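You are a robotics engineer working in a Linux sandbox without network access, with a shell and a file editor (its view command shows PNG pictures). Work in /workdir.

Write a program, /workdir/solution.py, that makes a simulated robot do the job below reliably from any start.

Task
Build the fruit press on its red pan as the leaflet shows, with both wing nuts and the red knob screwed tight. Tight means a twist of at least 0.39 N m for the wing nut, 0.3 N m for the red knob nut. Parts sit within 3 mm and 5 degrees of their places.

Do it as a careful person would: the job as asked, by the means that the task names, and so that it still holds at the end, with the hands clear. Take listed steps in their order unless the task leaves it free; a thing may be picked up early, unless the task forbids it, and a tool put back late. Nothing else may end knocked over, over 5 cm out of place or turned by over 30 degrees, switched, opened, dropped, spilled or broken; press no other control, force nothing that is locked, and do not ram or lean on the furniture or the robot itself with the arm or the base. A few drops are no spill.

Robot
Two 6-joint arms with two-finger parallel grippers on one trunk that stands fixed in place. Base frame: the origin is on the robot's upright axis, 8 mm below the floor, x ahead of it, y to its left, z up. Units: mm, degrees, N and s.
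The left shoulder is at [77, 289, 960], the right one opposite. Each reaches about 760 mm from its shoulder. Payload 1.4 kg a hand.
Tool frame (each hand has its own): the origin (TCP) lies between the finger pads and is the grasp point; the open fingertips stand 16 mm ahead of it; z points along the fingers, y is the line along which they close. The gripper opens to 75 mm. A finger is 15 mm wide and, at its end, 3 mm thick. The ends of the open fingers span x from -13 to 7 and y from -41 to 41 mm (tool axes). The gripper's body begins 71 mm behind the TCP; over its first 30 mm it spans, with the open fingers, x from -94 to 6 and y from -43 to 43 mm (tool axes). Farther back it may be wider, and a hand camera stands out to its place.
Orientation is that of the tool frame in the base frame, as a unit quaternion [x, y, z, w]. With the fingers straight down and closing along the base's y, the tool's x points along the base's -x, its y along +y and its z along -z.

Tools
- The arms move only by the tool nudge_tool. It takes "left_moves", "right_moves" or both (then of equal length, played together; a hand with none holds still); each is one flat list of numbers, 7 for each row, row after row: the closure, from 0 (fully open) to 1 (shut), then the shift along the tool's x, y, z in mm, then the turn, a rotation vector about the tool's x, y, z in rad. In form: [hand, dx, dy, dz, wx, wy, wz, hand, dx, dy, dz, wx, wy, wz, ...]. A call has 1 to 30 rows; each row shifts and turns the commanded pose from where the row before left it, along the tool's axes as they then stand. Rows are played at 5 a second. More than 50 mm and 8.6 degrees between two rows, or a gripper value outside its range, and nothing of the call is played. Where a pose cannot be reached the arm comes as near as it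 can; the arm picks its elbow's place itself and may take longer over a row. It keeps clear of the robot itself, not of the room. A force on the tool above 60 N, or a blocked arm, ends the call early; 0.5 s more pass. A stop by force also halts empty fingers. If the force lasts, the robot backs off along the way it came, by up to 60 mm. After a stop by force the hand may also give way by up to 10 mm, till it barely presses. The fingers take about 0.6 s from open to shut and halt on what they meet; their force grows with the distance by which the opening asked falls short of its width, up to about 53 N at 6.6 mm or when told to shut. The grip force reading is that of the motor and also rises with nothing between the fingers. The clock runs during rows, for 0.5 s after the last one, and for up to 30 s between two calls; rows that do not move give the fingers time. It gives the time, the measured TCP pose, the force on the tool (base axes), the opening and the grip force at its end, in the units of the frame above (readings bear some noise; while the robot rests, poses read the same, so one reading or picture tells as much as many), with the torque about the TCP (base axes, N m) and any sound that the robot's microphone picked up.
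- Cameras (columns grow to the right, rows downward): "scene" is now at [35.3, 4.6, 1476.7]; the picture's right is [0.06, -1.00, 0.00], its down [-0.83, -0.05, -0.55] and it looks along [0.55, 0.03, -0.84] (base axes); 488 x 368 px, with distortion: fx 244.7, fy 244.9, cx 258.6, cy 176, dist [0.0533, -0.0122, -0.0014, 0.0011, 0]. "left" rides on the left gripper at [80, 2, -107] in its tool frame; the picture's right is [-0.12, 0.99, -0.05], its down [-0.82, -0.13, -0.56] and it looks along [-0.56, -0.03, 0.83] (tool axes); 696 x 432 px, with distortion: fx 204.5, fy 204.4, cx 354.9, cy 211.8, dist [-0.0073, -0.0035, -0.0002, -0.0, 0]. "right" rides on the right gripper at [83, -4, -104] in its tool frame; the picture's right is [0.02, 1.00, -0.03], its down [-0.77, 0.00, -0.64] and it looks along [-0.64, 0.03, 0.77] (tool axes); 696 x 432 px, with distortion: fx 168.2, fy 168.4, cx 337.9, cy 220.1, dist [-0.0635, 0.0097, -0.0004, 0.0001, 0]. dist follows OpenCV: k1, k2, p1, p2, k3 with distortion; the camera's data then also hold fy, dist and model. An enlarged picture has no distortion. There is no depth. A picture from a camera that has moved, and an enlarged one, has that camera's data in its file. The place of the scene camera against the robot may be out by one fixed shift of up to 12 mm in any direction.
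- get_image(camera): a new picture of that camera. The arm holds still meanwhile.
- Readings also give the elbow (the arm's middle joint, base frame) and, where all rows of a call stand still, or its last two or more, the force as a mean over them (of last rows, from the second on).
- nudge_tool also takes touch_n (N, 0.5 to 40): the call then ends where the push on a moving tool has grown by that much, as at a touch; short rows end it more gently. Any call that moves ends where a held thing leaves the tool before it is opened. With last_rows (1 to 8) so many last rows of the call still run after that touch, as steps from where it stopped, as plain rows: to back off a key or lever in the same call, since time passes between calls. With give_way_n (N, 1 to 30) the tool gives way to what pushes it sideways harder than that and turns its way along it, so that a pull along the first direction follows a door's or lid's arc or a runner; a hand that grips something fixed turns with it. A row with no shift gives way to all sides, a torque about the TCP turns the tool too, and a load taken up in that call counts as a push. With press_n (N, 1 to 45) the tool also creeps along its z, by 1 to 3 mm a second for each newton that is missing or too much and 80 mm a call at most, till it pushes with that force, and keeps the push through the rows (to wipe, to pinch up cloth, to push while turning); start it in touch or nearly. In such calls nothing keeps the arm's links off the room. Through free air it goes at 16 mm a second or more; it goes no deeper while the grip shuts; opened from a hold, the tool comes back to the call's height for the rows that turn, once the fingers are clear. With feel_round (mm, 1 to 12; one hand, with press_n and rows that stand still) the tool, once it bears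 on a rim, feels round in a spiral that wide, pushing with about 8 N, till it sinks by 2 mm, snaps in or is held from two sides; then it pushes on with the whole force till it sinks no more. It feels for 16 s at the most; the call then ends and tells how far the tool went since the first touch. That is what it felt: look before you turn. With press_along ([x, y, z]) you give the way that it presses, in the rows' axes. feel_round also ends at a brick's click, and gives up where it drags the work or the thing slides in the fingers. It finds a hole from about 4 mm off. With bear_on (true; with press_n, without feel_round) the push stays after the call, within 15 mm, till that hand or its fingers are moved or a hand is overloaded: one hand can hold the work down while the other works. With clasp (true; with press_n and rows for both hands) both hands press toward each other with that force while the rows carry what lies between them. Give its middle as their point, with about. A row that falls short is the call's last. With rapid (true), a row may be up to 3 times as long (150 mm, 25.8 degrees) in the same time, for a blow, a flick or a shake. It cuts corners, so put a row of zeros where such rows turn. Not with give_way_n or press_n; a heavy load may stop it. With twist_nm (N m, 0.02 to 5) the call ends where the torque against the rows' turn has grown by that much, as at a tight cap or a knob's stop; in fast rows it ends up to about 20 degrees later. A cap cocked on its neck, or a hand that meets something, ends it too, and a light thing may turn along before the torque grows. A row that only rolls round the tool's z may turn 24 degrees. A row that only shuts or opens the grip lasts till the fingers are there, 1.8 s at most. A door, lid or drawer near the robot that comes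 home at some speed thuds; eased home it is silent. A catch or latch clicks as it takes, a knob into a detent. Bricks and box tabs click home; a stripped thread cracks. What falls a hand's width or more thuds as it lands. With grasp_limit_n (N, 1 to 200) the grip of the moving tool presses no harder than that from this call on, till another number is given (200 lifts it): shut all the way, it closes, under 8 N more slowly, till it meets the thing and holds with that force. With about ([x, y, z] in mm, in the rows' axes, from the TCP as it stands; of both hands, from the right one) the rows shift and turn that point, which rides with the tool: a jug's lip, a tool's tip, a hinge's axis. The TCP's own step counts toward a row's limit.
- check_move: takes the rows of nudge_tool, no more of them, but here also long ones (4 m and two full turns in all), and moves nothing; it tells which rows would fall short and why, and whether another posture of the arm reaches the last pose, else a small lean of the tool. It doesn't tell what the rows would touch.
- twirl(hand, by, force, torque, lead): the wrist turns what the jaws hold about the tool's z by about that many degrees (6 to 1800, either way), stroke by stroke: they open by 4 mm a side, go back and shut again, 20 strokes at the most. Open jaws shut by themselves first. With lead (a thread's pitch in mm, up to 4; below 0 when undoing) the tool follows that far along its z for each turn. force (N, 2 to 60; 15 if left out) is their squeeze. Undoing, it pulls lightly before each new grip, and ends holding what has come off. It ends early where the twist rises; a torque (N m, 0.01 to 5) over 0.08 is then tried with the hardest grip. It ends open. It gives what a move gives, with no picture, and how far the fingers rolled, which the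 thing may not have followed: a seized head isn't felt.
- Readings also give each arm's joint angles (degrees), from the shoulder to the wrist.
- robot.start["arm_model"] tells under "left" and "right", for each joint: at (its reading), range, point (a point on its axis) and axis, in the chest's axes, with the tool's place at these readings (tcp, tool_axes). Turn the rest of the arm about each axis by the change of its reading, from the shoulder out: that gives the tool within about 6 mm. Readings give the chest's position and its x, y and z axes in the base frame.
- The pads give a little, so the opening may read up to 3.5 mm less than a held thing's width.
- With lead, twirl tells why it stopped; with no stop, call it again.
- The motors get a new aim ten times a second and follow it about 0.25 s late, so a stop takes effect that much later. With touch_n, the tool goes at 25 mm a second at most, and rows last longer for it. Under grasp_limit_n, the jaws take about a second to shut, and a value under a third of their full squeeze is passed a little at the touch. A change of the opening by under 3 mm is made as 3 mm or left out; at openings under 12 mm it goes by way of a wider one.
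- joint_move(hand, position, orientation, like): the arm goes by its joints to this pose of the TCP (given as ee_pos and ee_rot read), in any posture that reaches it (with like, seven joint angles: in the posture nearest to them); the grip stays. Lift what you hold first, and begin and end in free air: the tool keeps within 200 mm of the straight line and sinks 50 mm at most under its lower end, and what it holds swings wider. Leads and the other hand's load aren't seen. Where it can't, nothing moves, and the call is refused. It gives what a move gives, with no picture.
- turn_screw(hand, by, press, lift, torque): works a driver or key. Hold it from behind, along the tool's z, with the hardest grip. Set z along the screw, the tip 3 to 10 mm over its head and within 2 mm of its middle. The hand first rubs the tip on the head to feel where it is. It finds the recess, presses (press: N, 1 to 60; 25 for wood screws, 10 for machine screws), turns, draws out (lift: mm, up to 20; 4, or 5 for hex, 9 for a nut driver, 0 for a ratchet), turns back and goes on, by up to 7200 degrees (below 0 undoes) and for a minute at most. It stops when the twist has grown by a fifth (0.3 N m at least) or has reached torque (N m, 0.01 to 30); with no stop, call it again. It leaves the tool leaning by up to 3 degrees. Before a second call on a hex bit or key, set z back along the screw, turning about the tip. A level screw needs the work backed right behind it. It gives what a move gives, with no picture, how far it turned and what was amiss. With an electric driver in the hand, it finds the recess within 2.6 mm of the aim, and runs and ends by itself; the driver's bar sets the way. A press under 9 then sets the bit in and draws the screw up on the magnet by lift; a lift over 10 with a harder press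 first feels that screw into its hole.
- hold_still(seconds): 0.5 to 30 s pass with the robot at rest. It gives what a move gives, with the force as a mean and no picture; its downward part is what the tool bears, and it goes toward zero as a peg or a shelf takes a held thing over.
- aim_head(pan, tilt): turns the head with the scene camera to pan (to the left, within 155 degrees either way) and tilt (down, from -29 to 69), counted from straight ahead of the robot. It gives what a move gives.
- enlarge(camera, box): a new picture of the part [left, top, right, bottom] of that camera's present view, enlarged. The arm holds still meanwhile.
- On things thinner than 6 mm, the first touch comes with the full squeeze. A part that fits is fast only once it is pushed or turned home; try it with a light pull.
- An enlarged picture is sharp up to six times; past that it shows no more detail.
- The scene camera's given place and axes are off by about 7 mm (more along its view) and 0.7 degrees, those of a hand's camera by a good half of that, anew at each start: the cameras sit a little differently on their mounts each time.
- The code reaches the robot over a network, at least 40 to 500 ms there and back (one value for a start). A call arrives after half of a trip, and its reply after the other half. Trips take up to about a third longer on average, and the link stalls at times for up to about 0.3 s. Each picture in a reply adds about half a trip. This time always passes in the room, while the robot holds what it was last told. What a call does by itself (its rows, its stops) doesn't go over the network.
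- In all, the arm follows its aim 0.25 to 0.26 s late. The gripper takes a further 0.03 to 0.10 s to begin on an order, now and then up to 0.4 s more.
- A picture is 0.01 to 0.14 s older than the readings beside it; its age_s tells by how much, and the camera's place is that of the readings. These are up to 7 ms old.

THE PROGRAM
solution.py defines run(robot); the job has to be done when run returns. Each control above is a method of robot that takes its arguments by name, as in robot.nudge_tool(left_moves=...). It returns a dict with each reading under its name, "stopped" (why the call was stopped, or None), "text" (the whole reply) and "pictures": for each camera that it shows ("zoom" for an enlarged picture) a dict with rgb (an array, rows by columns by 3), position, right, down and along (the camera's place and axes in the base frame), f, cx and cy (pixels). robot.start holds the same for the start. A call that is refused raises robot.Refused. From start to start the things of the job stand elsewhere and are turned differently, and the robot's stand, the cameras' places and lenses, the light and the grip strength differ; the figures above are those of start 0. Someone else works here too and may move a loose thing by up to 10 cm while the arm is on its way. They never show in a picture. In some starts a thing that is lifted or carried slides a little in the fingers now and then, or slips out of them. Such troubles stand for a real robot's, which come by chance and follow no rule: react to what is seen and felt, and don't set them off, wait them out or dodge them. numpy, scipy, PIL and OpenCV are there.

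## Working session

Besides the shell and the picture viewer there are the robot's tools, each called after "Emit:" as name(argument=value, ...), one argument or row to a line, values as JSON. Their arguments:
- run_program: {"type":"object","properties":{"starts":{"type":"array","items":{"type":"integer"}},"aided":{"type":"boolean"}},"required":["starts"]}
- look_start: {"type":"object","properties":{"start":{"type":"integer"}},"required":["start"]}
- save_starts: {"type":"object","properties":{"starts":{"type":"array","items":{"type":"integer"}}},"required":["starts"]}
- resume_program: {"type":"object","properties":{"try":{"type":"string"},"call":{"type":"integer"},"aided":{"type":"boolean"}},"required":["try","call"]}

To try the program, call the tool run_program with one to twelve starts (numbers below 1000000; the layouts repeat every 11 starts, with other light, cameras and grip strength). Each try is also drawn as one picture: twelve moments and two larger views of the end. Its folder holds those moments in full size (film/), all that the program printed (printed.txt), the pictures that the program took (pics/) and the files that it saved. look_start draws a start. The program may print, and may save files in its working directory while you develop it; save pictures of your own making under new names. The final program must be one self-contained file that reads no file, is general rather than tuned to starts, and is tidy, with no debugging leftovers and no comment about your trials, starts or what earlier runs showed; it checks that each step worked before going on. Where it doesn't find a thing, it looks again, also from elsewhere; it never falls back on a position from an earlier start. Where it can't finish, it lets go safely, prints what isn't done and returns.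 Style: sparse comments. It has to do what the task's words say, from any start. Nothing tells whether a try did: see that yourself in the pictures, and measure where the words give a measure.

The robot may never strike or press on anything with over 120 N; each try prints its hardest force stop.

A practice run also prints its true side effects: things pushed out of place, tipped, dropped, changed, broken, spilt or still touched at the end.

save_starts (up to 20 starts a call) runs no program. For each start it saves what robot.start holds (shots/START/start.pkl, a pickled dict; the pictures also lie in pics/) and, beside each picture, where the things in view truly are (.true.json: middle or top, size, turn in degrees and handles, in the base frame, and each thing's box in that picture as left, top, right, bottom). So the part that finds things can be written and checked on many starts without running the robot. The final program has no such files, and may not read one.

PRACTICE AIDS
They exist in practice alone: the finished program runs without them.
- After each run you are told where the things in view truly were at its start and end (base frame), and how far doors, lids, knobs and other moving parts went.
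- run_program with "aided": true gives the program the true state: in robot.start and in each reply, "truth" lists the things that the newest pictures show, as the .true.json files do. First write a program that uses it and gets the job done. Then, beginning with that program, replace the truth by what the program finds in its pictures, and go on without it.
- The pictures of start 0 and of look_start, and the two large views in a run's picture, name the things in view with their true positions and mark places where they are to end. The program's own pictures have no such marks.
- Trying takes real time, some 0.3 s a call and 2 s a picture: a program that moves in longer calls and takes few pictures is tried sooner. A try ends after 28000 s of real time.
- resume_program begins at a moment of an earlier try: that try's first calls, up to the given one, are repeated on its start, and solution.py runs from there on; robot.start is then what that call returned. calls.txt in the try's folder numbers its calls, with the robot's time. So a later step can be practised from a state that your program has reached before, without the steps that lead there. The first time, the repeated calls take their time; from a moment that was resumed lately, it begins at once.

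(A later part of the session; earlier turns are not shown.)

```bash
cd /workdir && cat src/arm.py
```

```text
class Trouble(Exception):
    """A step didn't work."""


PLAY = np.radians(0.09)
DRAG = np.radians([0.21, 0.25, 0.13, 0.13, 0.24, 0.25])
STIFFNESS = np.array([75, 75, 75, 10, 10, 10])
CREEP = np.radians(0.05)
RUN_UP = np.radians([0.2, 0, 0, 0, 0.4, 0.4])
JOINT_LOW = np.radians([-140, -60, 28, -85, -80, -115])
JOINT_HIGH = np.radians([140, 110, 165, 85, 80, 115])


def sag(hand, q):
    """How far the links hang beyond the motors' readings."""
    tool, points, axes = chain(hand, q)
    masses = [(1, 1.5, (points[1] + points[2]) / 2), (2, 1.0, (points[2] + points[3]) / 2),
              (3, 0.45, points[3]), (4, 0.4, points[4]), (5, 1.0, points[4] + 60 * tool[:3, 2])]
    torque = np.zeros(6)
    for last, mass, at in masses:
        lever = at - points[:last + 1]
        torque[:last + 1] += 0.00981 * mass * (axes[:last + 1, 1] * lever[:, 0] - axes[:last + 1, 0] * lever[:, 1])
    angles = torque * [0, 0.035, 0, 0.29, 0.6, 0]
    angles[4] += 0.1 * np.tanh(torque[4] / 0.05)
    return np.radians(angles)


def fused_joints(hand, reply):
    """Joint angles from the rounded joint and pose readings together."""
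    q = read_joints(hand, reply)
    tool, points, axes = chain(hand, q)
    jacobian = np.vstack([np.cross(axes, tool[:3, 3] - points).T, axes.T, np.eye(6)])
    weight = 1 / np.r_[[0.12] * 3, [0.0007] * 3, [0.0006] * 6]
    miss = np.r_[gap(read_pose(hand, reply), tool), np.zeros(6)]
    return q + np.linalg.lstsq(jacobian * weight[:, None], miss * weight, rcond=None)[0]


def camera_pose(picture):
    u, _, v = np.linalg.svd(np.column_stack([picture["right"], picture["down"], picture["along"]]))
    return pose(picture["position"], u @ v)


def eased(count):
    """Fractions of a path that start and end slowly."""
    speed = np.minimum(1, np.minimum(np.arange(1, count + 1), np.arange(count, 0, -1)) / 2.5)
    return np.cumsum(speed) / speed.sum()


class Arm:
    """One arm: what it is told, what it reads, and the calibrated model of where it truly is."""

    def __init__(self, rig, hand):
        self.rig, self.hand = rig, hand
        start = rig.robot.start
        self.q = self.wish = fused_joints(hand, start)
        self.aim = self.goal = fk(hand, self.q)
        self.offset, self.base = np.zeros(6), np.eye(4)
        self.mount = inv(self.aim) @ camera_pose(start["pictures"][hand])
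        self.palm = palm_shape(self.mount[:3, 3])
        self.bias, self.way = np.zeros(6), np.zeros(6)
        self.slack, self.closure, self.width = 0.0, 0.0, start[hand + "_width"]
        self.force, self.torque = np.zeros(3), np.zeros(3)

    def true_joints(self, q, slack=0.0):
        return q + self.offset + sag(self.hand, q + self.offset) + [slack, 0, 0, 0, 0, 0]

    def true_pose(self, q, slack=0.0):
        return self.base @ fk(self.hand, self.true_joints(q, slack))

    def tool(self):
        return self.true_pose(self.q, self.slack)

    def posture(self, tool):
        return ik(self.hand, inv(self.base) @ tool)

    def joints_for(self, tool):
        q = self.posture(tool)[0]
        return q - self.offset - sag(self.hand, q)

    def margin(self, tool):
        """Degrees left to the nearest joint limit or to full stretch; negative when out of reach."""
        q = self.posture(tool)[0] - self.offset
        return np.degrees(np.minimum(q - JOINT_LOW, JOINT_HIGH - q).min(axis=-1))

    def links(self, tool):
        """Points along the middle of the upper arm, the forearm and the wrist."""
        _, points, axes = chain(self.hand, self.posture(tool)[0])
        shoulder, elbow, bend, wrist = np.moveaxis(points[..., 1:5, :], -2, 0)
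        ends = [(shoulder, elbow), (elbow, bend), (bend, wrist), (wrist - 60 * axes[..., 4, :], wrist + 60 * axes[..., 4, :])]
        return apply(self.base, np.concatenate([np.linspace(a, b, 8, axis=-2) for a, b in ends], axis=-2)[..., 3:, :])

    def balls(self, tool):
        """Middles and radii of balls that enclose the arm and its hand."""
        hand = np.array([[0, 0, 0, 35], [-20, 0, -30, 45], [-15, 0, -70, 52], [-70, 0, -70, 52], [-44, 0, -120, 40],
                         [35, 0, -120, 25], [*self.mount[:3, 3] - 12 * UP, 30]])
        links = self.links(tool)
        middles = hand[:, :3] @ np.swapaxes(tool[..., :3, :3], -1, -2) + tool[..., None, :3, 3]
        return np.concatenate([links, middles], axis=-2), np.r_[[65] * links.shape[-2], hand[:, 3]]

    def room(self, tools, balls):
        """For each tool pose, how far the arm would be from the other arm's balls."""
        middles, radii = self.balls(tools)
        apart = (cdist(middles.reshape(-1, 3), balls[0]) - balls[1]).min(axis=1)
        return (apart.reshape(middles.shape[:-1]) - radii).min(axis=-1)

    def blocks(self):
        tool = self.tool()
        return jaws(tool, self.width) + [(self.palm, tool)] + [(LINK, pose(p)) for p in self.links(tool)[::2]]

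    def note(self, reply, passed=()):
        q = fused_joints(self.hand, reply)
        last = self.q[0]
        for angle in [a for a in passed if abs(a - q[0]) > 6 * PLAY] + [q[0]]:
            self.slack = float(np.clip(self.slack - (angle - last), -PLAY, PLAY))
            last = angle
        self.q = q
        self.width = reply[self.hand + "_width"]
        self.force = np.array(reply[self.hand + "_ft_force"])
        self.torque = np.array(reply[self.hand + "_ft_torque"])

    def trim(self):
        """Puts part of the joints' present lag down to their load, so that further rows make up for it."""
        lag = self.wish - self.q - [self.slack, 0, 0, 0, 0, 0]
        self.bias = self.bias + np.clip(lag * np.interp(np.abs(lag), [0.003, 0.015], [0.35, 0.9]), -0.04, 0.04)

    def run(self, joints, rest=1, opening=None, **options):
        """Sets the jaws, then plays motor joint angles, leading each joint by its friction; tells why it stopped, if it did."""
        robot, joints = self.rig.robot, list(joints) + [joints[-1]] * rest
        for first in range(0, len(joints), 29):
            rows, batch, before = [], joints[first:first + 29], (self.aim, self.wish, self.way, self.closure)
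            if opening is not None and not first:
                self.closure = float(np.clip(1 - opening / 75, 0, 1))
                rows = [self.closure] + [0] * 6
            for q in batch:
                self.way = np.where(np.abs(q - self.wish) > CREEP, np.sign(q - self.wish), self.way)
                step = inv(self.aim) @ fk(self.hand, q + self.bias + DRAG * self.way)
                shift, turn = step[:3, 3].round(1), rotvec(step[:3, :3]).round(3)
                rows += [self.closure, *shift, *turn]
                self.aim, self.wish = self.aim @ pose(shift, rot(turn)), q
            try:
                reply = robot.nudge_tool(**{self.hand + "_moves": [float(x) for x in rows]}, **options)
            except robot.Refused as refusal:
                self.aim, self.wish, self.way, self.closure = before
                raise Trouble(f"a move was refused ({refusal})")
            self.rig.note(reply, self, [q[0] for q in batch])
            short = "out of reach" in reply["text"]
            if short or reply["stopped"]:
                self.aim, self.wish, self.goal = fk(self.hand, self.q), self.q, self.tool()
                self.bias, self.way = np.zeros(6), np.zeros(6)
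            if short:
                with contextlib.suppress(robot.Refused):
                    self.rig.note(robot.joint_move(hand=self.hand, position=reply[self.hand + "_ee_pos"],
                                                   orientation=reply[self.hand + "_ee_rot"],
                                                   like=reply[self.hand + "_joint angles"]))
                raise Trouble("the arm fell short")
            if "leant on" in reply["text"]:
                raise Trouble("the arm touched something")
            if reply["stopped"]:
                return reply["stopped"]
        return None

    def rows(self, path, speed=38.0, turn=0.115):
        """Motor joint angles along path(0..1), within so many mm and rad a row."""
        marks = np.linspace(0, 1, 31)
        poses = fk(self.hand, np.array([path(s) for s in marks]))
        steps = np.array([gap(b, a) for a, b in zip(poses, poses[1:])])
        total = np.r_[0, np.cumsum(np.maximum(norm(steps[:, :3]) / speed, norm(steps[:, 3:]) / turn) + 1e-6)]
        count = int(np.ceil(total[-1] + min(1.8, total[-1] * 1.2) + 0.01))
        return [path(s) for s in np.interp(eased(count) * total[-1], total, marks)]

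    def line(self, start, end, speed=38.0):
        step = gap(end, start)
        return self.rows(lambda s: self.joints_for(nudged(start, s * step)), speed)

    def through(self, stops):
        marks = np.linspace(0, 1, len(stops))
        return self.rows(lambda s: np.array([np.interp(s, marks, angles) for angles in np.transpose(stops)]))

    def swing(self, q, **options):
        """Straight in joint space to the given motor angles."""
        self.goal = self.true_pose(q)
        return self.run(self.through([self.wish, q]), **options)

    def glide(self, target, speed=20.0, **options):
        """In a straight line to a true tool pose."""
        start, self.goal = self.true_pose(self.wish), target
        return self.run(self.line(start, target, speed), **options)

    def miss(self, points=None):
        """How far points that ride with the tool still are from these goals."""
        points = self.goal[:3, 3] if points is None else points
        return points - apply(self.tool() @ inv(self.goal), points)

    def settle(self, target, within=0.8, points=None):
        """Brings the tool down to a pose in free air, each joint always from the same side."""
        self.goal, q = target, self.joints_for(target)
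        back = self.joints_for(raised(target, 8)) + RUN_UP - q
        for _ in range(4):
            self.trim()
            if self.run(self.through([self.wish, q + back]) + [q + back * s for s in (1, 0.6, 0.3, 0.1, 0)], 0):
                raise Trouble("the hand met something")
            if norm(self.miss(points) * [1, 1, 0.3]).max() < within:
                break

    def lead(self, point, force, torque=(0, 0, 0)):
        """By how much the joints must be told to go on to exert a force at a point, and a torque."""
        _, points, axes = chain(self.hand, self.true_joints(self.q))
        return ((np.cross(point - apply(self.base, points), force) / 1000 + torque) * axes).sum(axis=1) / STIFFNESS

    def shake(self, point, force):
        """Where the tool is held up above its goal, bears straight down on a point and rocks."""
        resting = self.joints_for(raised(self.goal, -self.miss(point)[2]))
        pushes = [0 * UP, -UP / 3, -2 * UP / 3, *np.tile(polygon(0.22, -1, 6), (2, 1)), -2 * UP / 3, -UP / 3]
        return self.run([resting + self.lead(point, force * push) for push in pushes] + [self.wish])

    def relax(self):
        """Stops pushing against whatever holds the tool."""
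        self.glide(self.tool())

    def open_to(self, width, rest=0):
        return self.run([self.wish], rest, width)


class Rig:
    """The robot: both arms and the scene camera."""

    def __init__(self, robot):
        self.robot = robot
        self.arms = {hand: Arm(self, hand) for hand in SIDE}
        self.scene = camera_pose(robot.start["pictures"]["scene"])
        self.lens = {name: {k: v for k, v in picture.items() if k != "rgb"} | {"size": picture["rgb"].shape[1::-1]}
                     for name, picture in robot.start["pictures"].items()}
        self.reply = robot.start

    def note(self, reply, mover=None, passed=()):
        self.reply = reply
        for arm in self.arms.values():
            arm.note(reply, passed if arm is mover else ())

    def camera(self, name):
        return self.scene if name == "scene" else self.arms[name].tool() @ self.arms[name].mount

    def rebase(self, change):
        self.scene = change @ self.scene
        for arm in self.arms.values():
            arm.base = change @ arm.base
            arm.goal = arm.true_pose(arm.wish)
```

```bash
cd /workdir && cat src/plan.py
```

```text
CELL, CORNER, CELLS = 1.5, np.array([-90.0, -750.0]), np.array([720, 1000])
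MARGINS = [1.5, 3, 4.5, 7.5, 12, 18, 30, 42]
CRAMP = np.array([12, 5, 2.2, 0.7, 0])
PAD = np.array([-0.75, 0, 9.1])
LEDGE, DETOUR, GAPE, RIM_GAPE, ELBOW_ROOM = 16.0, 4.0, 16.0, 22.0, 35.0
WALL = np.array([-110, 610, 0])
TILTS, NOTCH = np.radians(np.arange(-30, 91, 7.5)), np.radians(5)


class Relief:
    """The heights of everything on the table and of the wall beyond its left end, widened by each of the margins."""

    def __init__(self, world, but=None, bare=None, more=()):
        heights, ledges = (np.full(CELLS, world.table + z, np.float32) for z in (TRAY, LEDGE))
        if bare is not None:
            corners = apply(bare, but.shape.corners)
            middle, radius = cv2.minEnclosingCircle(self.cells(corners)[:, ::-1].astype(np.float32))
            for ground in heights, ledges:
                cv2.circle(ground, np.int32(middle), int(radius + 22 / CELL), corners[:, 2].min(), -1)
        for point in world.clutter[np.argsort(world.clutter[:, 2])]:
            cv2.circle(heights, self.cells(point)[::-1], int(14 / CELL), point[2] + 4, -1)
        for shape, place in [(PLINTH, world.plinth), *world.blocks(but), *more]:
            for solid in shape.solids:
                self.stamp(heights, solid, place)
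        x, y = self.cells(world.pan.home[:3, 3] + WALL)
        heights[x:, y:], self.maps = 2000, []
        for step in np.diff([0, *MARGINS]) / CELL:
            disc = norm(np.moveaxis(np.mgrid[-step:step + 1, -step:step + 1], 0, -1)) < step + 0.3
            heights = cv2.dilate(heights, disc.astype(np.uint8))
            self.maps.append(heights.ravel())
            heights = np.maximum(heights, ledges)

    @staticmethod
    def cells(points):
        return np.clip(((points[..., :2] - CORNER) / CELL + 0.5).astype(np.int32), 0, CELLS - 1)

    def stamp(self, heights, solid, place):
        cells = self.cells(apply(place, solid.corners))
        window = tuple(slice(a, b + 1) for a, b in zip(cells.min(axis=0), cells.max(axis=0)))
        planes = solid.planes @ inv(place)
        rise = np.where(np.abs(planes[:, 2]) < 1e-4, 1e-4, planes[:, 2])
        z = (0.4 - (np.moveaxis(np.mgrid[window], 0, -1) * CELL + CORNER) @ planes[:, :2].T - planes[:, 3]) / rise
        top, bottom = z[..., rise > 0].min(axis=-1), z[..., rise < 0].max(axis=-1)
        heights[window] = np.maximum(heights[window], np.where(top > bottom, top - 0.4, 0))

    def excess(self, points, levels):
        """For each level of margin, how far each set of points must rise to be clear."""
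        cells = self.cells(points) @ [CELLS[1], 1]
        return np.array([(self.maps[level][cells] - points[..., 2]).max(axis=-1) for level in levels])

    def lift(self, arm, tools, points, levels):
        """The same for tool poses, with points that ride on the tool, and with the arm."""
        placed = points @ np.swapaxes(tools[:, :3, :3], 1, 2) + tools[:, None, :3, 3]
        return np.maximum(self.excess(placed, levels) + 1.5, self.excess(arm.links(tools), [-1]) + 44)


def hand_points(arm, opening):
    return np.vstack([arm.palm.skin] + [apply(at, shape.skin) for shape, at in jaws(np.eye(4), opening)])


def ajar(width):
    return max(width + 6, 12.5)


class Grasp(NamedTuple):
    """The tool in the part's frame once the jaws have shut, and before that, as they may turn the part."""
    tool: np.ndarray
    width: float
    approach: np.ndarray
    opening: float
    cost: float


class Hold(NamedTuple):
    """Where to pinch a part: the height of the fingertips, the width there, and the hand's azimuth in degrees."""
    low: float
    width: float
    cost: float = 0.0
    azimuth: float = 0.0
    at: tuple = (0, 0)
    twist: float = 0.0


def band_holds(radius, width, depths):
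    return [Hold(low, width, cost + abs(along) / 10, flat + side, turned([radius, along, 0], np.radians(flat))[:2])
            for flat in (45, 90, 135) for side in (-90, 90) for along in (-9, 0, 9) for low, cost in depths]


def stave_holds(low, cost):
    return ([Hold(low, 11, cost + abs(x) / 8, at=(x, 0)) for x in (-7, 0, 7)] +
            [Hold(low, 11, cost + 1 + abs(twist) / 7, twist=twist) for twist in (-36, -24, -12, 12, 24, 36)] +
            [Hold(low, 31.6, cost + 0.5, 90)])


HOLDS = {
    "ring": band_holds(52.2, 17.6, [(4, 0)]),
    "hoop": band_holds(60.55, 2.7, [(6, 0), (8, 0.7)]),
    "stave": stave_holds(72, 0) + stave_holds(80, 1) + [Hold(84, 11, 3), Hold(84, 31.6, 3, 90), Hold(68, 31.6, 4, 90, (0, -5.5))],
    "long sleeve": [Hold(40, 17.5), Hold(47, 17.5, 0.7), Hold(32, 17.5, 4, at=(-2.5, 0))],
    "short sleeve": [Hold(21, 17.5), Hold(28, 17.5, 0.7), Hold(21, 17.5, 4, at=(-2.5, 0))],
    "plate": [Hold(100, 20.4), Hold(106, 20.4, 1), Hold(80, 20.4, 4)],
    "beam": [Hold(70, 11), Hold(70, 11, 0, 90), Hold(5, 31.4, 1)],
    "nut": [Hold(3, 18.8, abs(skew) / 9, skew) for skew in (-17, 0, 17)] +
           [Hold(10, 42, 3 + abs(skew) / 9, 90 + skew) for skew in (-15, 0, 15)],
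    "handle": [Hold(2.6, 8.2, 0, azimuth, (24, 0)) for azimuth in (0, 180)],
    "knob": [Hold(5, 29.5)],
}
TURNING_HOLDS = {"nut": [Hold(4, 18.8), Hold(10, 42)], "knob": [Hold(6, 29.5)]}


def grasp_at(hold, tilt, size):
    axes = leaning(np.radians(hold.azimuth), tilt)
    pad = np.r_[hold.at, hold.low] * size + UP * 6.4 * (np.cos(tilt) + abs(np.sin(tilt)))
    tool, width = pose(pad - axes @ PAD, axes), hold.width * size
    return Grasp(tool, width, upright([0, 0, 0], np.radians(hold.twist)) @ tool,
                 max(width + 11, 16) + 0.5 * abs(hold.twist), hold.cost + 1.5 * tilt ** 2)


def grasps(holds, size):
    return [grasp_at(hold, tilt, size) for hold, tilt in itertools.product(holds, TILTS)]


def twins(kind, shape):
    """The turns that leave a part looking the same."""
    count = SYMMETRY.get(kind, 24)
    spins = upright([0, 0, 0], np.arange(count) * 2 * np.pi / count)
    if kind in REVERSIBLE:
        return np.vstack([spins, spins @ pose(UP * shape.corners[:, 2].max(), rot_x(np.pi))])
    return spins


def rate(arm, relief, tools, opening, rise, drop=0.0):
    """What it costs to come straight down by rise to each tool pose, and how far above it to let go."""
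    cost, short = np.full(len(tools), np.inf), np.zeros(len(tools))
    margin = np.minimum(arm.margin(tools), arm.margin(raised(tools, rise)) + 3)
    usable = np.flatnonzero((margin > 3) & (tools[:, 2, 2] < 0.1))
    points = hand_points(arm, opening)
    for some in np.array_split(usable, len(usable) // 100 + 1):
        lift = relief.lift(arm, tools[some], points, range(len(CRAMP))).clip(0)
        price = np.where(lift > drop, np.inf, CRAMP[:, None] + 3 * lift / (drop + 3))
        cost[some] = price.min(axis=0) + (18 - margin[some]).clip(0) ** 2 / 45
        short[some] = lift[price.argmin(axis=0), np.arange(len(some))]
    return cost, short


class Reach(NamedTuple):
    """For each of a list of grasps, the best way for an arm to hold a part at one place."""
    cost: np.ndarray
    part: np.ndarray
    short: np.ndarray


def reach(arm, relief, places, tools, openings, rise, drop=0.0):
    tools, openings = np.array(tools), np.array(openings)
    best = Reach(np.zeros(len(tools)), np.zeros(tools.shape), np.zeros(len(tools)))
    for opening in np.unique(openings):
        some = np.flatnonzero(openings == opening)
        rated = rate(arm, relief, (places @ tools[some, None]).reshape(-1, 4, 4), opening, rise, drop)
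        cost, short = np.reshape(rated, (2, len(some), -1))
        pick = np.arange(len(some)), cost.argmin(axis=1)
        best.cost[some], best.part[some], best.short[some] = cost[pick], places[pick[1]], short[pick]
    return best


class Move(NamedTuple):
    cost: float
    arm: Arm
    thing: Thing
    grasp: Grasp
    source: np.ndarray
    target: np.ndarray
    short: float


class Planner:
    """Chooses arm, grasp and part for one kind of part."""

    def __init__(self, rig, world, kind):
        self.arms, self.world = list(rig.arms.values()), world
        self.grasps, self.twins = grasps(HOLDS[kind], world.size), twins(kind, world.shapes[kind])

    def picks(self, relief, place):
        return {arm: reach(arm, relief, place @ self.twins, [g.approach for g in self.grasps],
                           [g.opening for g in self.grasps], 35) for arm in self.arms}

    def puts(self, relief, place, entry=20.0, drop=0.0):
        return {arm: reach(arm, relief, place @ self.twins, [g.tool for g in self.grasps],
                           [ajar(g.width) for g in self.grasps], entry + 15, drop) for arm in self.arms}

    def join(self, thing, picks, puts):
        total = np.array([picks[arm].cost + puts[arm].cost + [g.cost for g in self.grasps] for arm in self.arms])
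        which, k = np.unravel_index(total.argmin(), total.shape)
        arm = self.arms[which]
        return Move(total.min() + self.world.doubt(thing.kind, thing.pose), arm, thing, self.grasps[k],
                    picks[arm].part[k], puts[arm].part[k], puts[arm].short[k])

    def shun(self, grasp):
        """Makes a grasp that has failed, and those like it, dearer."""
        self.grasps = [g._replace(cost=g.cost + 2 * (norm(gap(g.approach, grasp.approach)[3:]) < 0.15)) for g in self.grasps]

    def next_move(self, things, seat):
        """The best move towards the seat, and whether it ends there or at a stop where the grasp is changed."""
        puts = self.puts(Relief(self.world), self.world.pan.pose @ seat.place, seat.entry, seat.drop)
        picks = {thing: self.picks(Relief(self.world, thing, thing.pose), thing.pose) for thing in things}
        best = min((self.join(thing, picks[thing], puts) for thing in things), key=lambda move: move.cost)
        cost, direct = best.cost, True
        if cost > DETOUR + 3:
            thing = min(things, key=lambda t: min((r.cost + [g.cost for g in self.grasps]).min() for r in picks[t].values()))
            for relief, place in stops(self.world, thing):
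                first = self.join(thing, picks[thing], self.puts(relief, place))
                total = first.cost + DETOUR
                if total < cost and (total := total + self.join(thing, self.picks(relief, place), puts).cost) < cost:
                    best, cost, direct = first, total, False
        if not np.isfinite(cost):
            raise Trouble(f"no arm can bring a {seat.kind} to its place")
        return best, direct

    def order(self, group):
        """The seats in an order that leaves room for the fingers: the reverse of taking the easiest out first."""
        world, order = self.world, []
        standing = {Thing(seat.kind, world.shapes[seat.kind], world.pan.pose @ seat.place): seat for seat in group}

        def effort(thing):
            relief = Relief(world, more=[(other.shape, other.pose) for other in standing if other is not thing])
            puts = self.puts(relief, thing.pose, standing[thing].entry, standing[thing].drop)
            return min((r.cost + [g.cost for g in self.grasps]).min() for r in puts.values())

        while standing:
            order.insert(0, standing.pop(min(standing, key=effort)))
        return order


class Sweep(NamedTuple):
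    """How an arm turns a nut: the tilt of its fingers, and the azimuths between which they swing."""
    cost: float
    arm: Arm
    tilt: float
    low: float
    high: float


def turning_costs(arm, world, thing):
    """Tool poses on a nut, by tilt and azimuth, and what each costs."""
    holds, relief = TURNING_HOLDS[thing.kind], Relief(world, thing)
    round_about = upright((world.pan.pose @ thing.seat.place)[:3, 3], np.arange(72) * NOTCH)
    tools = np.vstack([round_about @ grasp_at(holds[0], tilt, world.size).tool for tilt in TILTS[2:-1]])
    cost = rate(arm, relief, tools, holds[-1].width * world.size + GAPE, 30)[0] + 1.5 * TILTS[2:-1].repeat(72) ** 2
    cost[np.isinf(rate(arm, relief, tools, holds[0].width * world.size, 0)[0])] = np.inf
    return tools, cost


def best_sweep(arm, kind, cost):
    sweeps = []
    for count in (18, 36) if kind == "nut" else (10, 14, 18, 24, 30, 36):
        worst = ndimage.maximum_filter1d(cost.reshape(-1, 72), count + 1, mode="wrap")
        tilt, middle = divmod(worst.argmin(), 72)
        sweeps.append(Sweep(worst.min() + 70 / count, arm, TILTS[2 + tilt], *(middle + np.array([-count, count]) / 2) * NOTCH))
    return min(sweeps, key=lambda sweep: sweep.cost)


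def rim_grasps(size):
    """Tool poses in the pan's frame that pinch the straight parts of its rim."""
    spots = [upright([0, 0, 0], k * np.pi / 2) @ pose([out * size, along * size, 3.3], rot_y(lean))
             for k, (out, half) in enumerate([(114.5, 33), (75.5, 72)] * 2) for along in (-half, half) for lean in (0, 0.1, 0.2)]
    return np.vstack([spots @ grasp_at(Hold(0, 0, 0, side), tilt, size).tool
                      for side in (-90, 90) for tilt in np.radians(np.arange(-15, 58, 3))])


def share_out(rig, world, thing):
    """Which arm holds the pan by its rim and how, and how the other turns the nut."""
    options, tools, at = [], world.pan.pose @ rim_grasps(world.size), (world.pan.pose @ thing.seat.place)[:3, 3]
    for holder, turner in itertools.permutations(rig.arms.values()):
        cost = rate(holder, Relief(world), tools, RIM_GAPE, 35)[0] + 15 * np.abs(tools[:, 2, 1])
        cost -= norm((tools @ [0, 0, -100, 1])[:, :2] - at[:2]) / 40
        turning, effort = turning_costs(turner, world, thing)
        usable = np.isfinite(effort)
        while np.isfinite(cost.min()) and usable.any():
            k, total = cost.argmin(), effort.copy()
            balls = holder.balls(tools[k])
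            room = np.minimum(turner.room(turning[usable], balls), turner.room(raised(turning[usable], 30), balls))
            total[usable] += np.where(room < ELBOW_ROOM, np.inf, (2 - room / ELBOW_ROOM).clip(0) * 2)
            sweep = best_sweep(turner, thing.kind, total)
            options.append((cost[k] + sweep.cost, holder, inv(world.pan.pose) @ tools[k], sweep))
            cost[norm((tools - tools[k]) @ [0, 0, -100, 1]) < 15] = np.inf
    if not np.isfinite(min([option[0] for option in options], default=np.inf)):
        raise Trouble(f"the arms can't both hold the pan and turn the {thing.kind}")
    return min(options, key=lambda option: option[0])[1:]


def stops(world, thing):
    """Free places, well apart and near the pan, where a part could be stood; each with the relief to judge it by."""
    radius = norm(thing.shape.corners[:, :2]).max()
    footprint = np.vstack([polygon(r, 0, 16) for r in np.linspace(0, radius, 5)])
    spots = np.vstack([world.flats, world.clearings]) if radius < 30 else world.clearings[:3 if radius < 60 else 2]
    spots = spots[np.argsort(norm(spots - world.pan.at * [0.8, 0.3, 1]))]
    crowded = Relief(world, thing).excess((spots * [1, 1, 0] + UP * (world.table + LEDGE + 1))[:, None] + footprint, [6])[0] > 0
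    chosen = []
    for spot in spots[~crowded] if thing.kind != "beam" else ():
        if len(chosen) < 7 and all(norm(spot - other) > 70 for other in chosen):
            chosen.append(spot)
            relief = Relief(world, thing, pose(spot))
            for yaw in turns(thing.kind, 22.5):
                yield relief, upright(spot, yaw)


def refuge(world, move, grip):
    """Where to leave a held part: at a free place, or else where it was found."""
    thing = move.thing
    for relief, place in itertools.chain(stops(world, thing), [(Relief(world, thing, thing.home), thing.home)]):
        best = reach(move.arm, relief, place @ twins(thing.kind, thing.shape), [grip], [ajar(move.grasp.width)], 35, 3)
        if best.cost[0] < (np.inf if place is thing.home else 3):
            return best.part[0]
    return move.source


def drawn_in(arm, tools):
    """The nearest poses that the arm can reach."""
    q = arm.posture(tools)[0]
    q += np.outer((JOINT_LOW[2] + arm.offset[2] - q[:, 2]).clip(0), [0, -0.5, 1, -0.5, 0, 0])
    return arm.base @ fk(arm.hand, q.clip(JOINT_LOW + arm.offset, JOINT_HIGH + arm.offset))


def route(arm, relief, balls, start, end, points, level=5):
    """Rows that go up from one tool pose, over everything, and down to another."""
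    columns = []
    for tool in start, end:
        stack = drawn_in(arm, raised(tool, np.arange(0, 330, 15)))
        tight, free = relief.lift(arm, stack, points, [0, level])
        blocked = (tight > 0) & (norm(stack[:, :2, 3] - tool[:2, 3]) > 1.5)
        stack = stack[:np.argmax(np.r_[False, blocked[1:], True])]
        columns.append([stack[:k + 1] for k in np.flatnonzero(free[:len(stack)] < -1.5 * level)[::-1][::2]])
    detours = [(a, b, bow) for a, b in itertools.product(*columns) for bow in (0, 0.15, 0.3, 0.5)]
    along = np.linspace(0, 1, 45)[:, None]
    for up, down, bow in sorted(detours, key=lambda d: len(d[0]) + len(d[1]) + 20 * d[2]):
        hump = np.array([0, -bow, bow / 3, 0, 0, 0])
        path = lambda a, b, s: a + s * (b - a) + 4 * s * (1 - s) * hump
        tools = arm.base @ fk(arm.hand, path(arm.posture(up[-1])[0], arm.posture(down[-1])[0], along))
        room = arm.room(np.vstack([up, tools, down]), balls)
        if (relief.lift(arm, tools, points, [level]).max() < -1.5 * level and
                room.min() > min(ELBOW_ROOM, room[0], room[-len(down)]) - 8):
            up, down = [np.array([arm.joints_for(tool) for tool in column]) for column in ([start, *up[1:]], [end, *down[1:]])]
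            return arm.through(up) + arm.rows(functools.partial(path, up[-1], down[-1])) + arm.through(down[::-1])
    if level > 2:
        return route(arm, relief, balls, start, end, points, level - 1)
    raise Trouble("there is no clear way for the arm")


def facing(arm, world, spots, azimuths, point):
    """Tool poses at the spots, and how badly the hand's camera sees the point from each."""
    tools = np.vstack([pose(spot, leaning(azimuths, tilt)) for spot in spots for tilt in np.radians([35, 43, 51, 59])])
    seen = unit((inv(tools) @ np.r_[point, 1])[:, :3] - arm.mount[:3, 3])
    cramped = Relief(world).lift(arm, tools, hand_points(arm, 75)[::9], [6])[0] > -10
    return tools, norm(seen - unit([-0.35, 0, 1])) + (10 - arm.margin(tools)).clip(0) + 20 * cramped


def lookout(arm, world, move=None):
    """A tool pose to one side, above everything and out of the way of a move, with a view of the press."""
    spots = [[x, np.clip(world.pan.at[1] - SIDE[arm.hand] * aside, -600, 600), world.table + 310]
             for x in (240, 290, 340) for aside in range(380, 700, 60)]
    tools, cost = facing(arm, world, spots, SIDE[arm.hand] * np.radians(np.arange(10, 90, 8)), world.pan.at + 90 * UP)
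    cost += norm(tools[:, :3, 3] - world.pan.at) / 300
    if move:
        ends = move.arm.posture(drawn_in(move.arm, raised(np.array([move.source, move.target]) @ move.grasp.tool, 150)))[0]
        for tool in [move.source @ move.grasp.tool, *move.arm.base @ fk(move.arm.hand, np.linspace(*ends, 4))]:
            cost += (2 * ELBOW_ROOM - arm.room(tools, move.arm.balls(tool))).clip(0) / 20
    return tools[cost.argmin()]


def vantage(arm, world, point, side):
    """A tool pose above everything, with a closer view of a point from one side."""
    x, y, _ = point - base_of(arm.hand)
    azimuths = np.arctan2(y, x) + side * np.linspace(0.2, 0.9, 6)
    spots = [np.maximum(point - turned([back, 0, -290], azimuths[3]), [200, -600, 0]) for back in range(0, 400, 50)]
    tools, cost = facing(arm, world, spots, azimuths, point)
    return tools[cost.argmin()]


class Seat(NamedTuple):
    """Where a part belongs in the pan's frame, how far above that it enters, and from how high it may be let go."""
    kind: str
    place: np.ndarray
    entry: float
    drop: float


def seats(size):
    def seat(kind, x, z, top, drop, turn=0.0, yaw=0.0):
        return Seat(kind, upright([0, 0, 0], turn) @ upright([x * size, 0, z * size], yaw), (top - z) * size, drop)

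    return [[seat("ring", 0, 0, ROD_TOP, 6)],
            [seat("stave", 52.2, 3, 16.3, 6, k * np.pi / 4, np.pi / 2) for k in range(8)],
            [seat("long sleeve", x, 10.6, ROD_TOP, 45) for x in (-ROD, ROD)],
            [seat("hoop", 0, 71.9, ROD_TOP, 23)],
            [seat("plate", 0, 0, 96, 3)],
            [seat("short sleeve", x, 89, ROD_TOP, 10) for x in (-ROD, ROD)],
            [seat("beam", 0, 132.4, ROD_TOP, 3)],
            [seat("nut", x, 146.4, ROD_TOP, 2) for x in (-ROD, ROD)],
            [seat("handle", 0, 200.7, 224.4, 2)],
            [seat("knob", 0, 213.1, 224.4, 2)]]
```

```bash
cd /workdir && cat src/job.py
```

```text
CAMERAS = ("scene", *SIDE)
HOVER, ATTEMPTS = 8.0, 7
THREAD = {"nut": 5.0, "knob": 5.0}
FLAT = [5, 5, 0.01, 0.0001, 0.0001, 0.05]


class Eyes:
    """Everything that is found out by looking."""

    def __init__(self, rig, world):
        self.rig, self.world = rig, world
        self.bench = box_around(rig, "scene", self.space([[230, -600], [850, 600]]), 6)

    def space(self, area):
        return np.vstack([oblong(*np.ravel(area, "F"), self.world.table + z) for z in (0, 90)])

    def overview(self):
        return mosaic(self.rig, *self.bench, 950)

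    def survey(self):
        rig, world = self.rig, self.world
        world.things.clear()
        shots, scene = tour(rig), self.overview()
        world.clutter = calibrate(rig, shots, scene)
        for arm, _, _, view in shots:
            tool = view.pose @ inv(arm.mount)
            view.blocks = jaws(tool, arm.width) + [(arm.palm, tool)]
        views = [scene] + [view for _, _, _, view in shots]
        world.find_plinth(views)
        for view in views:
            view.blocks.append((PLINTH, world.plinth))
        world.find_pan(scene, views)
        rig.rebase(world.level(views))
        for kinds in ALIKE[:3]:
            world.find(kinds, views, BENCH, 0.4)
        rig.rebase(world.level(views))
        for least, spare in (0.47, 5), (0.36, 25):
            for kinds in ALIKE:
                world.find(kinds, views, BENCH, least, spare)
        return views

    def blocks(self):
        return [(PLINTH, self.world.plinth)] + [block for arm in self.rig.arms.values() for block in arm.blocks()]

    def look(self, points, names=CAMERAS):
        """Enlarged views of the points from those cameras that face them."""
        rig, views, blocks = self.rig, [], self.blocks()
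        for name in names:
            x, y, depth = apply(inv(rig.camera(name)), points.mean(axis=0))
            if name == "scene" or np.all(np.abs([x, y]) * rig.lens[name]["f"] < 0.6 * depth * np.array(rig.lens[name]["size"])):
                views.append(enlarged(rig, name, *box_around(rig, name, points, 6)))
                views[-1].blocks = blocks
        return views

    def anchor(self, views, far=False):
        """Follows the press if it has moved, and corrects each view so that the press fits it."""
        world = self.world
        press, blocks, place = world.press(), world.blocks(*world.built()), world.pan.pose
        places = place @ upright([0, 0, 0], np.radians(np.arange(-45, 46, 3) if far else [0, -2, 2, -4, 4]))
        starts = [place, *hunches(press, places, views, *((3, 42, 3) if far else (1.5, 10, 2)), blocks)]
        fit = likeliest(press, starts, views, FLAT, blocks, widths=(3, 2, 1.2, 0.7)[not far:])
        if fit.quality < 0.35 - 0.03 * world.doubt("pan", place):
            world.letdowns.append(("pan", place))
            raise Trouble("the press is not where it was")
        if norm(gap(fit.pose, place) * [1, 1, 1, 0, 0, 90]) > 1.6 and fit.seen > 0.3:
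            world.move_press(place := fit.pose)
        for view in () if far else views:
            seen = refine(press, place, [view], [0.8] * 3 + [0.004] * 3, blocks, (2.5, 1.5, 0.8, 0.5), view.pose)
            view.pose = place @ inv(seen.pose) @ view.pose
        return fit

    def in_hand(self, arm, thing, views, scope):
        """Where a held part is; it can only have slid and turned between the pads."""
        frame, blocks = arm.tool() @ pose(PAD), self.world.blocks(thing)
        step = 2.5 / norm(thing.corners() - frame[:3, 3]).max()
        places = frame @ pose(r=rot_y(np.arange(-5 * scope, 5 * scope + 1) * step)) @ inv(frame) @ thing.pose
        starts = [*raised(thing.pose, [0, -2.5, -5]),
                  *hunches(thing.shape, places, views, 1.2, 4 + 6 * scope, 2 + scope, blocks, frame[:3, ::2].T)]
        return likeliest(thing.shape, starts, views, [3, 1.5, 3, 0.03, 0.06, 0.03], blocks, frame=frame)

    def standing(self, thing, views):
        """Where a part is that should be within a few millimetres of its last place."""
        blocks, places, lean = self.world.blocks(thing), thing.variants(1), 0.03 if tipped(thing.pose) else 0.004
        starts = [thing.pose, *hunches(thing.shape, places, views, 1.2, 5, 2, blocks)]
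        return likeliest(thing.shape, starts, views, [2, 2, 0.7, lean, lean, 0.1 if len(places) > 1 else 1e-4], blocks)

    def seated(self, thing, spot, names=CAMERAS):
        """Where a part is that should have slid down to a spot on the press."""
        place, own = self.world.pan.pose @ spot, inv(self.world.pan.pose) @ thing.pose
        views = self.look(np.vstack([apply(place, thing.shape.corners) - 15 * UP, thing.corners() + 25 * UP]), names)
        self.anchor(views)
        place, own, blocks = self.world.pan.pose @ spot, self.world.pan.pose @ own, self.world.blocks(thing)
        starts = [*raised(place, np.arange(0, 26, 2.5)), own]
        if thing.kind == "nut":
            places = (raised(place, np.arange(-1, 9, 1.5))[:, None] @ upright([0, 0, 0], turns("nut", 6))).reshape(-1, 4, 4)
            starts = [own, *places[np.argsort(-scan(thing.shape, places, views, 1.0, 1).max(axis=(1, 2)))[:6]]]
        return likeliest(thing.shape, starts, views, [0.5, 0.5, 2, 0.02, 0.02, 0.1 if thing.kind == "nut" else 0.02], blocks)


class Job:
    def __init__(self, robot):
        self.rig, self.world = Rig(robot), World()
        self.eyes = Eyes(self.rig, self.world)
        self.move = self.grip = self.spot = self.last = None

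    def target(self, height=0.0):
        return raised(self.world.pan.pose @ self.spot, height)

    def tips(self, height):
        """Where the points of the held part should be that have to find their way in."""
        two = self.move.thing.kind in ("ring", "hoop", "beam")
        return apply(self.target(height), [[-ROD, 0, 0], [ROD, 0, 0]] if two else [[0, 0, 0]])

    def holding(self):
        """Follows the held part, and tells whether the jaws still stand at its width."""
        arm = self.move.arm
        self.move.thing.pose = arm.tool() @ inv(self.grip)
        return -5 < arm.width - self.move.grasp.width < 3.5

    def check(self, stopped=None):
        if self.move and not self.holding():
            raise Trouble(f"the {self.move.thing.kind} is not in the fingers as it should be")
        if stopped:
            raise Trouble(f"the arm was stopped ({stopped})")

    def travel(self, arm, target):
        points, load = hand_points(arm, max(arm.width, 75 * (1 - arm.closure))), None
        if self.move and self.move.arm is arm:
            load = self.move.thing
            points = np.vstack([points, apply(inv(self.grip), load.shape.skin)])
        other, = set(self.rig.arms.values()) - {arm}
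        rows = route(arm, Relief(self.world, load), other.balls(other.tool()), arm.true_pose(arm.wish), target, points)
        arm.goal = target
        self.check(arm.run(rows))

    def stand_by(self, but=None, move=None):
        for arm in sorted(self.rig.arms.values(), key=lambda arm: -arm.tool()[2, 3]):
            if arm is not but and norm(gap(target := lookout(arm, self.world, move), arm.tool())[:3]) > 30:
                self.travel(arm, target)
                arm.open_to(75)

    def descend(self, arm, target, height):
        """Brings the open fingers straight down to a pose."""
        arm.settle(raised(target, height), 1.5)
        arm.trim()
        self.check(arm.glide(raised(target, 3), 10))
        arm.trim()
        self.check(arm.glide(target, 2))
        if norm(arm.miss()) > 6:
            raise Trouble("the fingers have met something")

    def pick(self, move):
        arm, thing, grasp = move.arm, move.thing, move.grasp
        self.stand_by(arm, move)
        self.last, thing.pose = move, move.source
        height = thing.corners()[:, 2].max() - apply(thing.pose @ grasp.approach, PAD)[2] + 20
        arm.open_to(grasp.opening)
        self.travel(arm, raised(thing.pose, height) @ grasp.approach)
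        fit = self.eyes.standing(thing, self.eyes.look(thing.around(10), (arm.hand, "scene")))
        if merit(fit) < 0.35 - 0.05 * self.world.doubt(thing.kind, thing.pose):
            raise Trouble(f"the {thing.kind} is no longer where it was")
        thing.pose = fit.pose
        self.descend(arm, thing.pose @ grasp.approach, height)
        arm.open_to(0, 2)
        slip = arm.miss() @ arm.goal[:3, :3] * [1, 0, 1]
        self.move, self.grip, self.spot = move, grasp.tool @ pose(-slip), inv(self.world.pan.pose) @ move.target
        if not self.holding():
            self.move = None
            arm.open_to(grasp.opening, 1)
            raise Trouble(f"the fingers have missed the {thing.kind}")

    def sight(self, anchored=True):
        """Measures how the part sits in the hand, and tells by how much that has changed."""
        arm, thing = self.move.arm, self.move.thing
        self.check()
        for scope, least in (1, 0.38), (3, 0.25):
            views = self.eyes.look(np.vstack([thing.corners() + scope * shift for shift in [*polygon(12, -25, 4), 5 * UP]]))
            if anchored:
                self.eyes.anchor(views)
            fit = self.eyes.in_hand(arm, thing, views, scope)
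            if merit(fit) > least:
                change = norm(apply(fit.pose, thing.shape.corners) - thing.corners()).max()
                thing.pose, self.grip = fit.pose, inv(fit.pose) @ arm.tool()
                return change
        raise Trouble(f"the {thing.kind} can't be seen in the fingers")

    def sink(self, height, speed, within):
        """Lowers the part to a height above its target, shaking it if it hangs; tells whether it got there."""
        arm, tips = self.move.arm, self.tips(height)
        self.check(arm.glide(self.target(height) @ self.grip, speed))
        if -arm.miss(tips)[:, 2].min() > within:
            self.check(arm.shake(tips.mean(axis=0), 4))
        return -arm.miss(tips)[:, 2].min() < within

    def aim(self, height, within=0.8):
        """Holds the part over its target."""
        self.move.arm.settle(self.target(height) @ self.grip, within, self.tips(height))

    def let_go(self):
        arm, thing, width = self.move.arm, self.move.thing, self.move.grasp.width
        self.move = None
        arm.open_to(ajar(max(width, arm.width)), 1)
        depth = thing.corners()[:, 2].max() - apply(arm.tool(), PAD)[2]
        self.check(arm.glide(drawn_in(arm, raised(arm.goal, [depth + 22]))[0], 10))

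    def put_down(self):
        """Stands the part on the table."""
        thing = self.move.thing
        self.travel(self.move.arm, self.target(25) @ self.grip)
        with contextlib.suppress(Trouble):
            self.sight(False)
        self.aim(12, 2)
        self.sink(-2.5, 4, 15)
        self.let_go()
        thing.pose = self.target()

    def insert(self, seat):
        """Feeds the held part into its seat, trying again a little to one side if it lands on an edge."""
        move, short = self.move, self.move.short
        self.travel(move.arm, self.target(seat.entry + HOVER + 6) @ self.grip)
        for probe in np.vstack([np.zeros((2, 3)), polygon(2, 0, 6)[[0, 3, 1, 4, 2, 5]]]):
            if self.sight() > 4:
                (cost,), (short,) = rate(move.arm, Relief(self.world, move.thing), self.target([0]) @ self.grip,
                                         move.grasp.width + 3, seat.entry + HOVER, seat.drop + 4)
                if np.isinf(cost):
                    raise Trouble(f"the {seat.kind} has slid too far in the fingers")
                self.aim(seat.entry + HOVER, 2)
                self.sight()
            self.grip = pose(probe) @ self.grip
            self.aim(seat.entry + HOVER)
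            height = max(seat.entry - 10, short, THREAD.get(seat.kind, 0))
            if self.sink(height, 4, 5):
                break
            self.sink(seat.entry + HOVER, 8, 15)
        else:
            raise Trouble(f"the {seat.kind} doesn't go in")
        end = THREAD.get(seat.kind, short if short > 0.5 else -1.5)
        for height in np.linspace(height, end, int((height - end) / 40) + 2)[1:]:
            if not self.sink(height, 10, 6):
                self.sight()
                if not self.sink(height, 10, 6):
                    move.arm.relax()
                    break
        self.let_go()

    def fill(self, planner, seat):
        """Brings a part to the seat, by way of a stop if the grasp has to be changed."""
        world = self.world
        loose = [thing for thing in world.of(seat.kind) if not thing.seat]
        if not loose:
            raise Trouble(f"no {seat.kind} is to be found")
        while True:
            move, direct = planner.next_move(loose, seat)
            try:
                self.pick(move)
                if direct:
                    self.insert(seat)
                    break
                self.put_down()
            except Trouble:
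                planner.shun(move.grasp)
                raise
        thing, fit = move.thing, self.eyes.seated(move.thing, self.spot)
        thing.pose, doubt = fit.pose, world.doubt(seat.kind, fit.pose)
        if merit(fit) < 0.3 - 0.05 * doubt or gap(fit.pose, self.target())[2] > THREAD.get(seat.kind, 0) * 1.3 + 2.8 + doubt:
            raise Trouble(f"the {seat.kind} doesn't sit in its place")
        thing.seat, self.last = seat, None

    def free_hands(self):
        """Stands whatever is held on the table and brings both hands clear."""
        if self.move and (self.holding() or self.move.arm.width > 3):
            self.move = self.move._replace(grasp=self.move.grasp._replace(width=self.move.arm.width + 1))
            self.spot = inv(self.world.pan.pose) @ refuge(self.world, self.move, self.grip)
            self.put_down()
        self.move = None
        for arm in self.rig.arms.values():
            if arm.closure == 1 and arm.width > 1:
                arm.relax()
                arm.open_to(arm.width + 10, 1)
        self.stand_by()

    def seek(self, spots, views):
        """Looks for missing parts around the spots and then all over the table, from afar and from closer by."""
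        world, arms = self.world, self.rig.arms
        for spot, side in itertools.product([*spots, *itertools.product((690, 330), (-430, -10, 410))], (0, -1, 1)):
            if not any(map(world.missing, COUNTS)):
                break
            area = (np.array(spot[:2]) + [[-210], [210]]).clip(*BENCH)
            arm = arms["left" if spot[1] > 0 else "right"]
            if side:
                self.stand_by(arm)
                self.travel(arm, vantage(arm, world, np.r_[area.mean(axis=0), world.table], side))
            views = views + self.eyes.look(self.eyes.space(area), [arm.hand] if side else SIDE)
            for kinds in ALIKE:
                world.find(kinds, views, area, 0.42, 10, bool(world.backdrop))
        for lying, kinds in itertools.product((bool(world.backdrop), True), ALIKE):
            world.find(kinds, views, BENCH, 0.3, 20, lying)

    def survey(self):
        """Calibrates the arms and finds all parts."""
        views = self.eyes.survey()
        self.seek([], views)
        for kind in COUNTS:
            if not self.world.of(kind):
                raise Trouble(f"no {kind} is to be found")
        self.world.tidy()
        self.world.find_flats(views[0])
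        self.world.remember(views[0])

    def recover(self):
        """Frees the hands, and finds the press and every loose part anew."""
        world, eyes, suspect = self.world, self.eyes, self.last and self.last.thing
        if self.last:
            world.letdowns.append((suspect.kind, self.last.source))
        self.free_hands()
        views = [eyes.overview(), *eyes.look((suspect or world.pan).around(60), SIDE)]
        views[0].blocks, views[0].fresh = eyes.blocks(), world.changes(views[0])
        eyes.anchor(views, far=True)
        lost = []
        for thing in world.loose():
            fit = eyes.standing(thing, views)
            if thing is suspect and merit(fit) > 0.42:
                thing.pose = fit.pose
            elif thing is suspect or (fit.quality < 0.4 and fit.seen > 0.5):
                lost.append((thing, fit))
        for thing, _ in lost:
            world.things.remove(thing)
        self.last = None
        self.seek([thing.at for thing, _ in lost], views)
        world.things += [thing for thing, fit in lost if world.missing(thing.kind) and merit(fit) > 0.2]

    def persist(self, step):
        """Tries a step again, after a new look at everything, until it works."""
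        for attempt in range(ATTEMPTS):
            try:
                if attempt and self.world.backdrop:
                    self.recover()
                return step()
            except Trouble:
                if attempt == ATTEMPTS - 1:
                    raise
```

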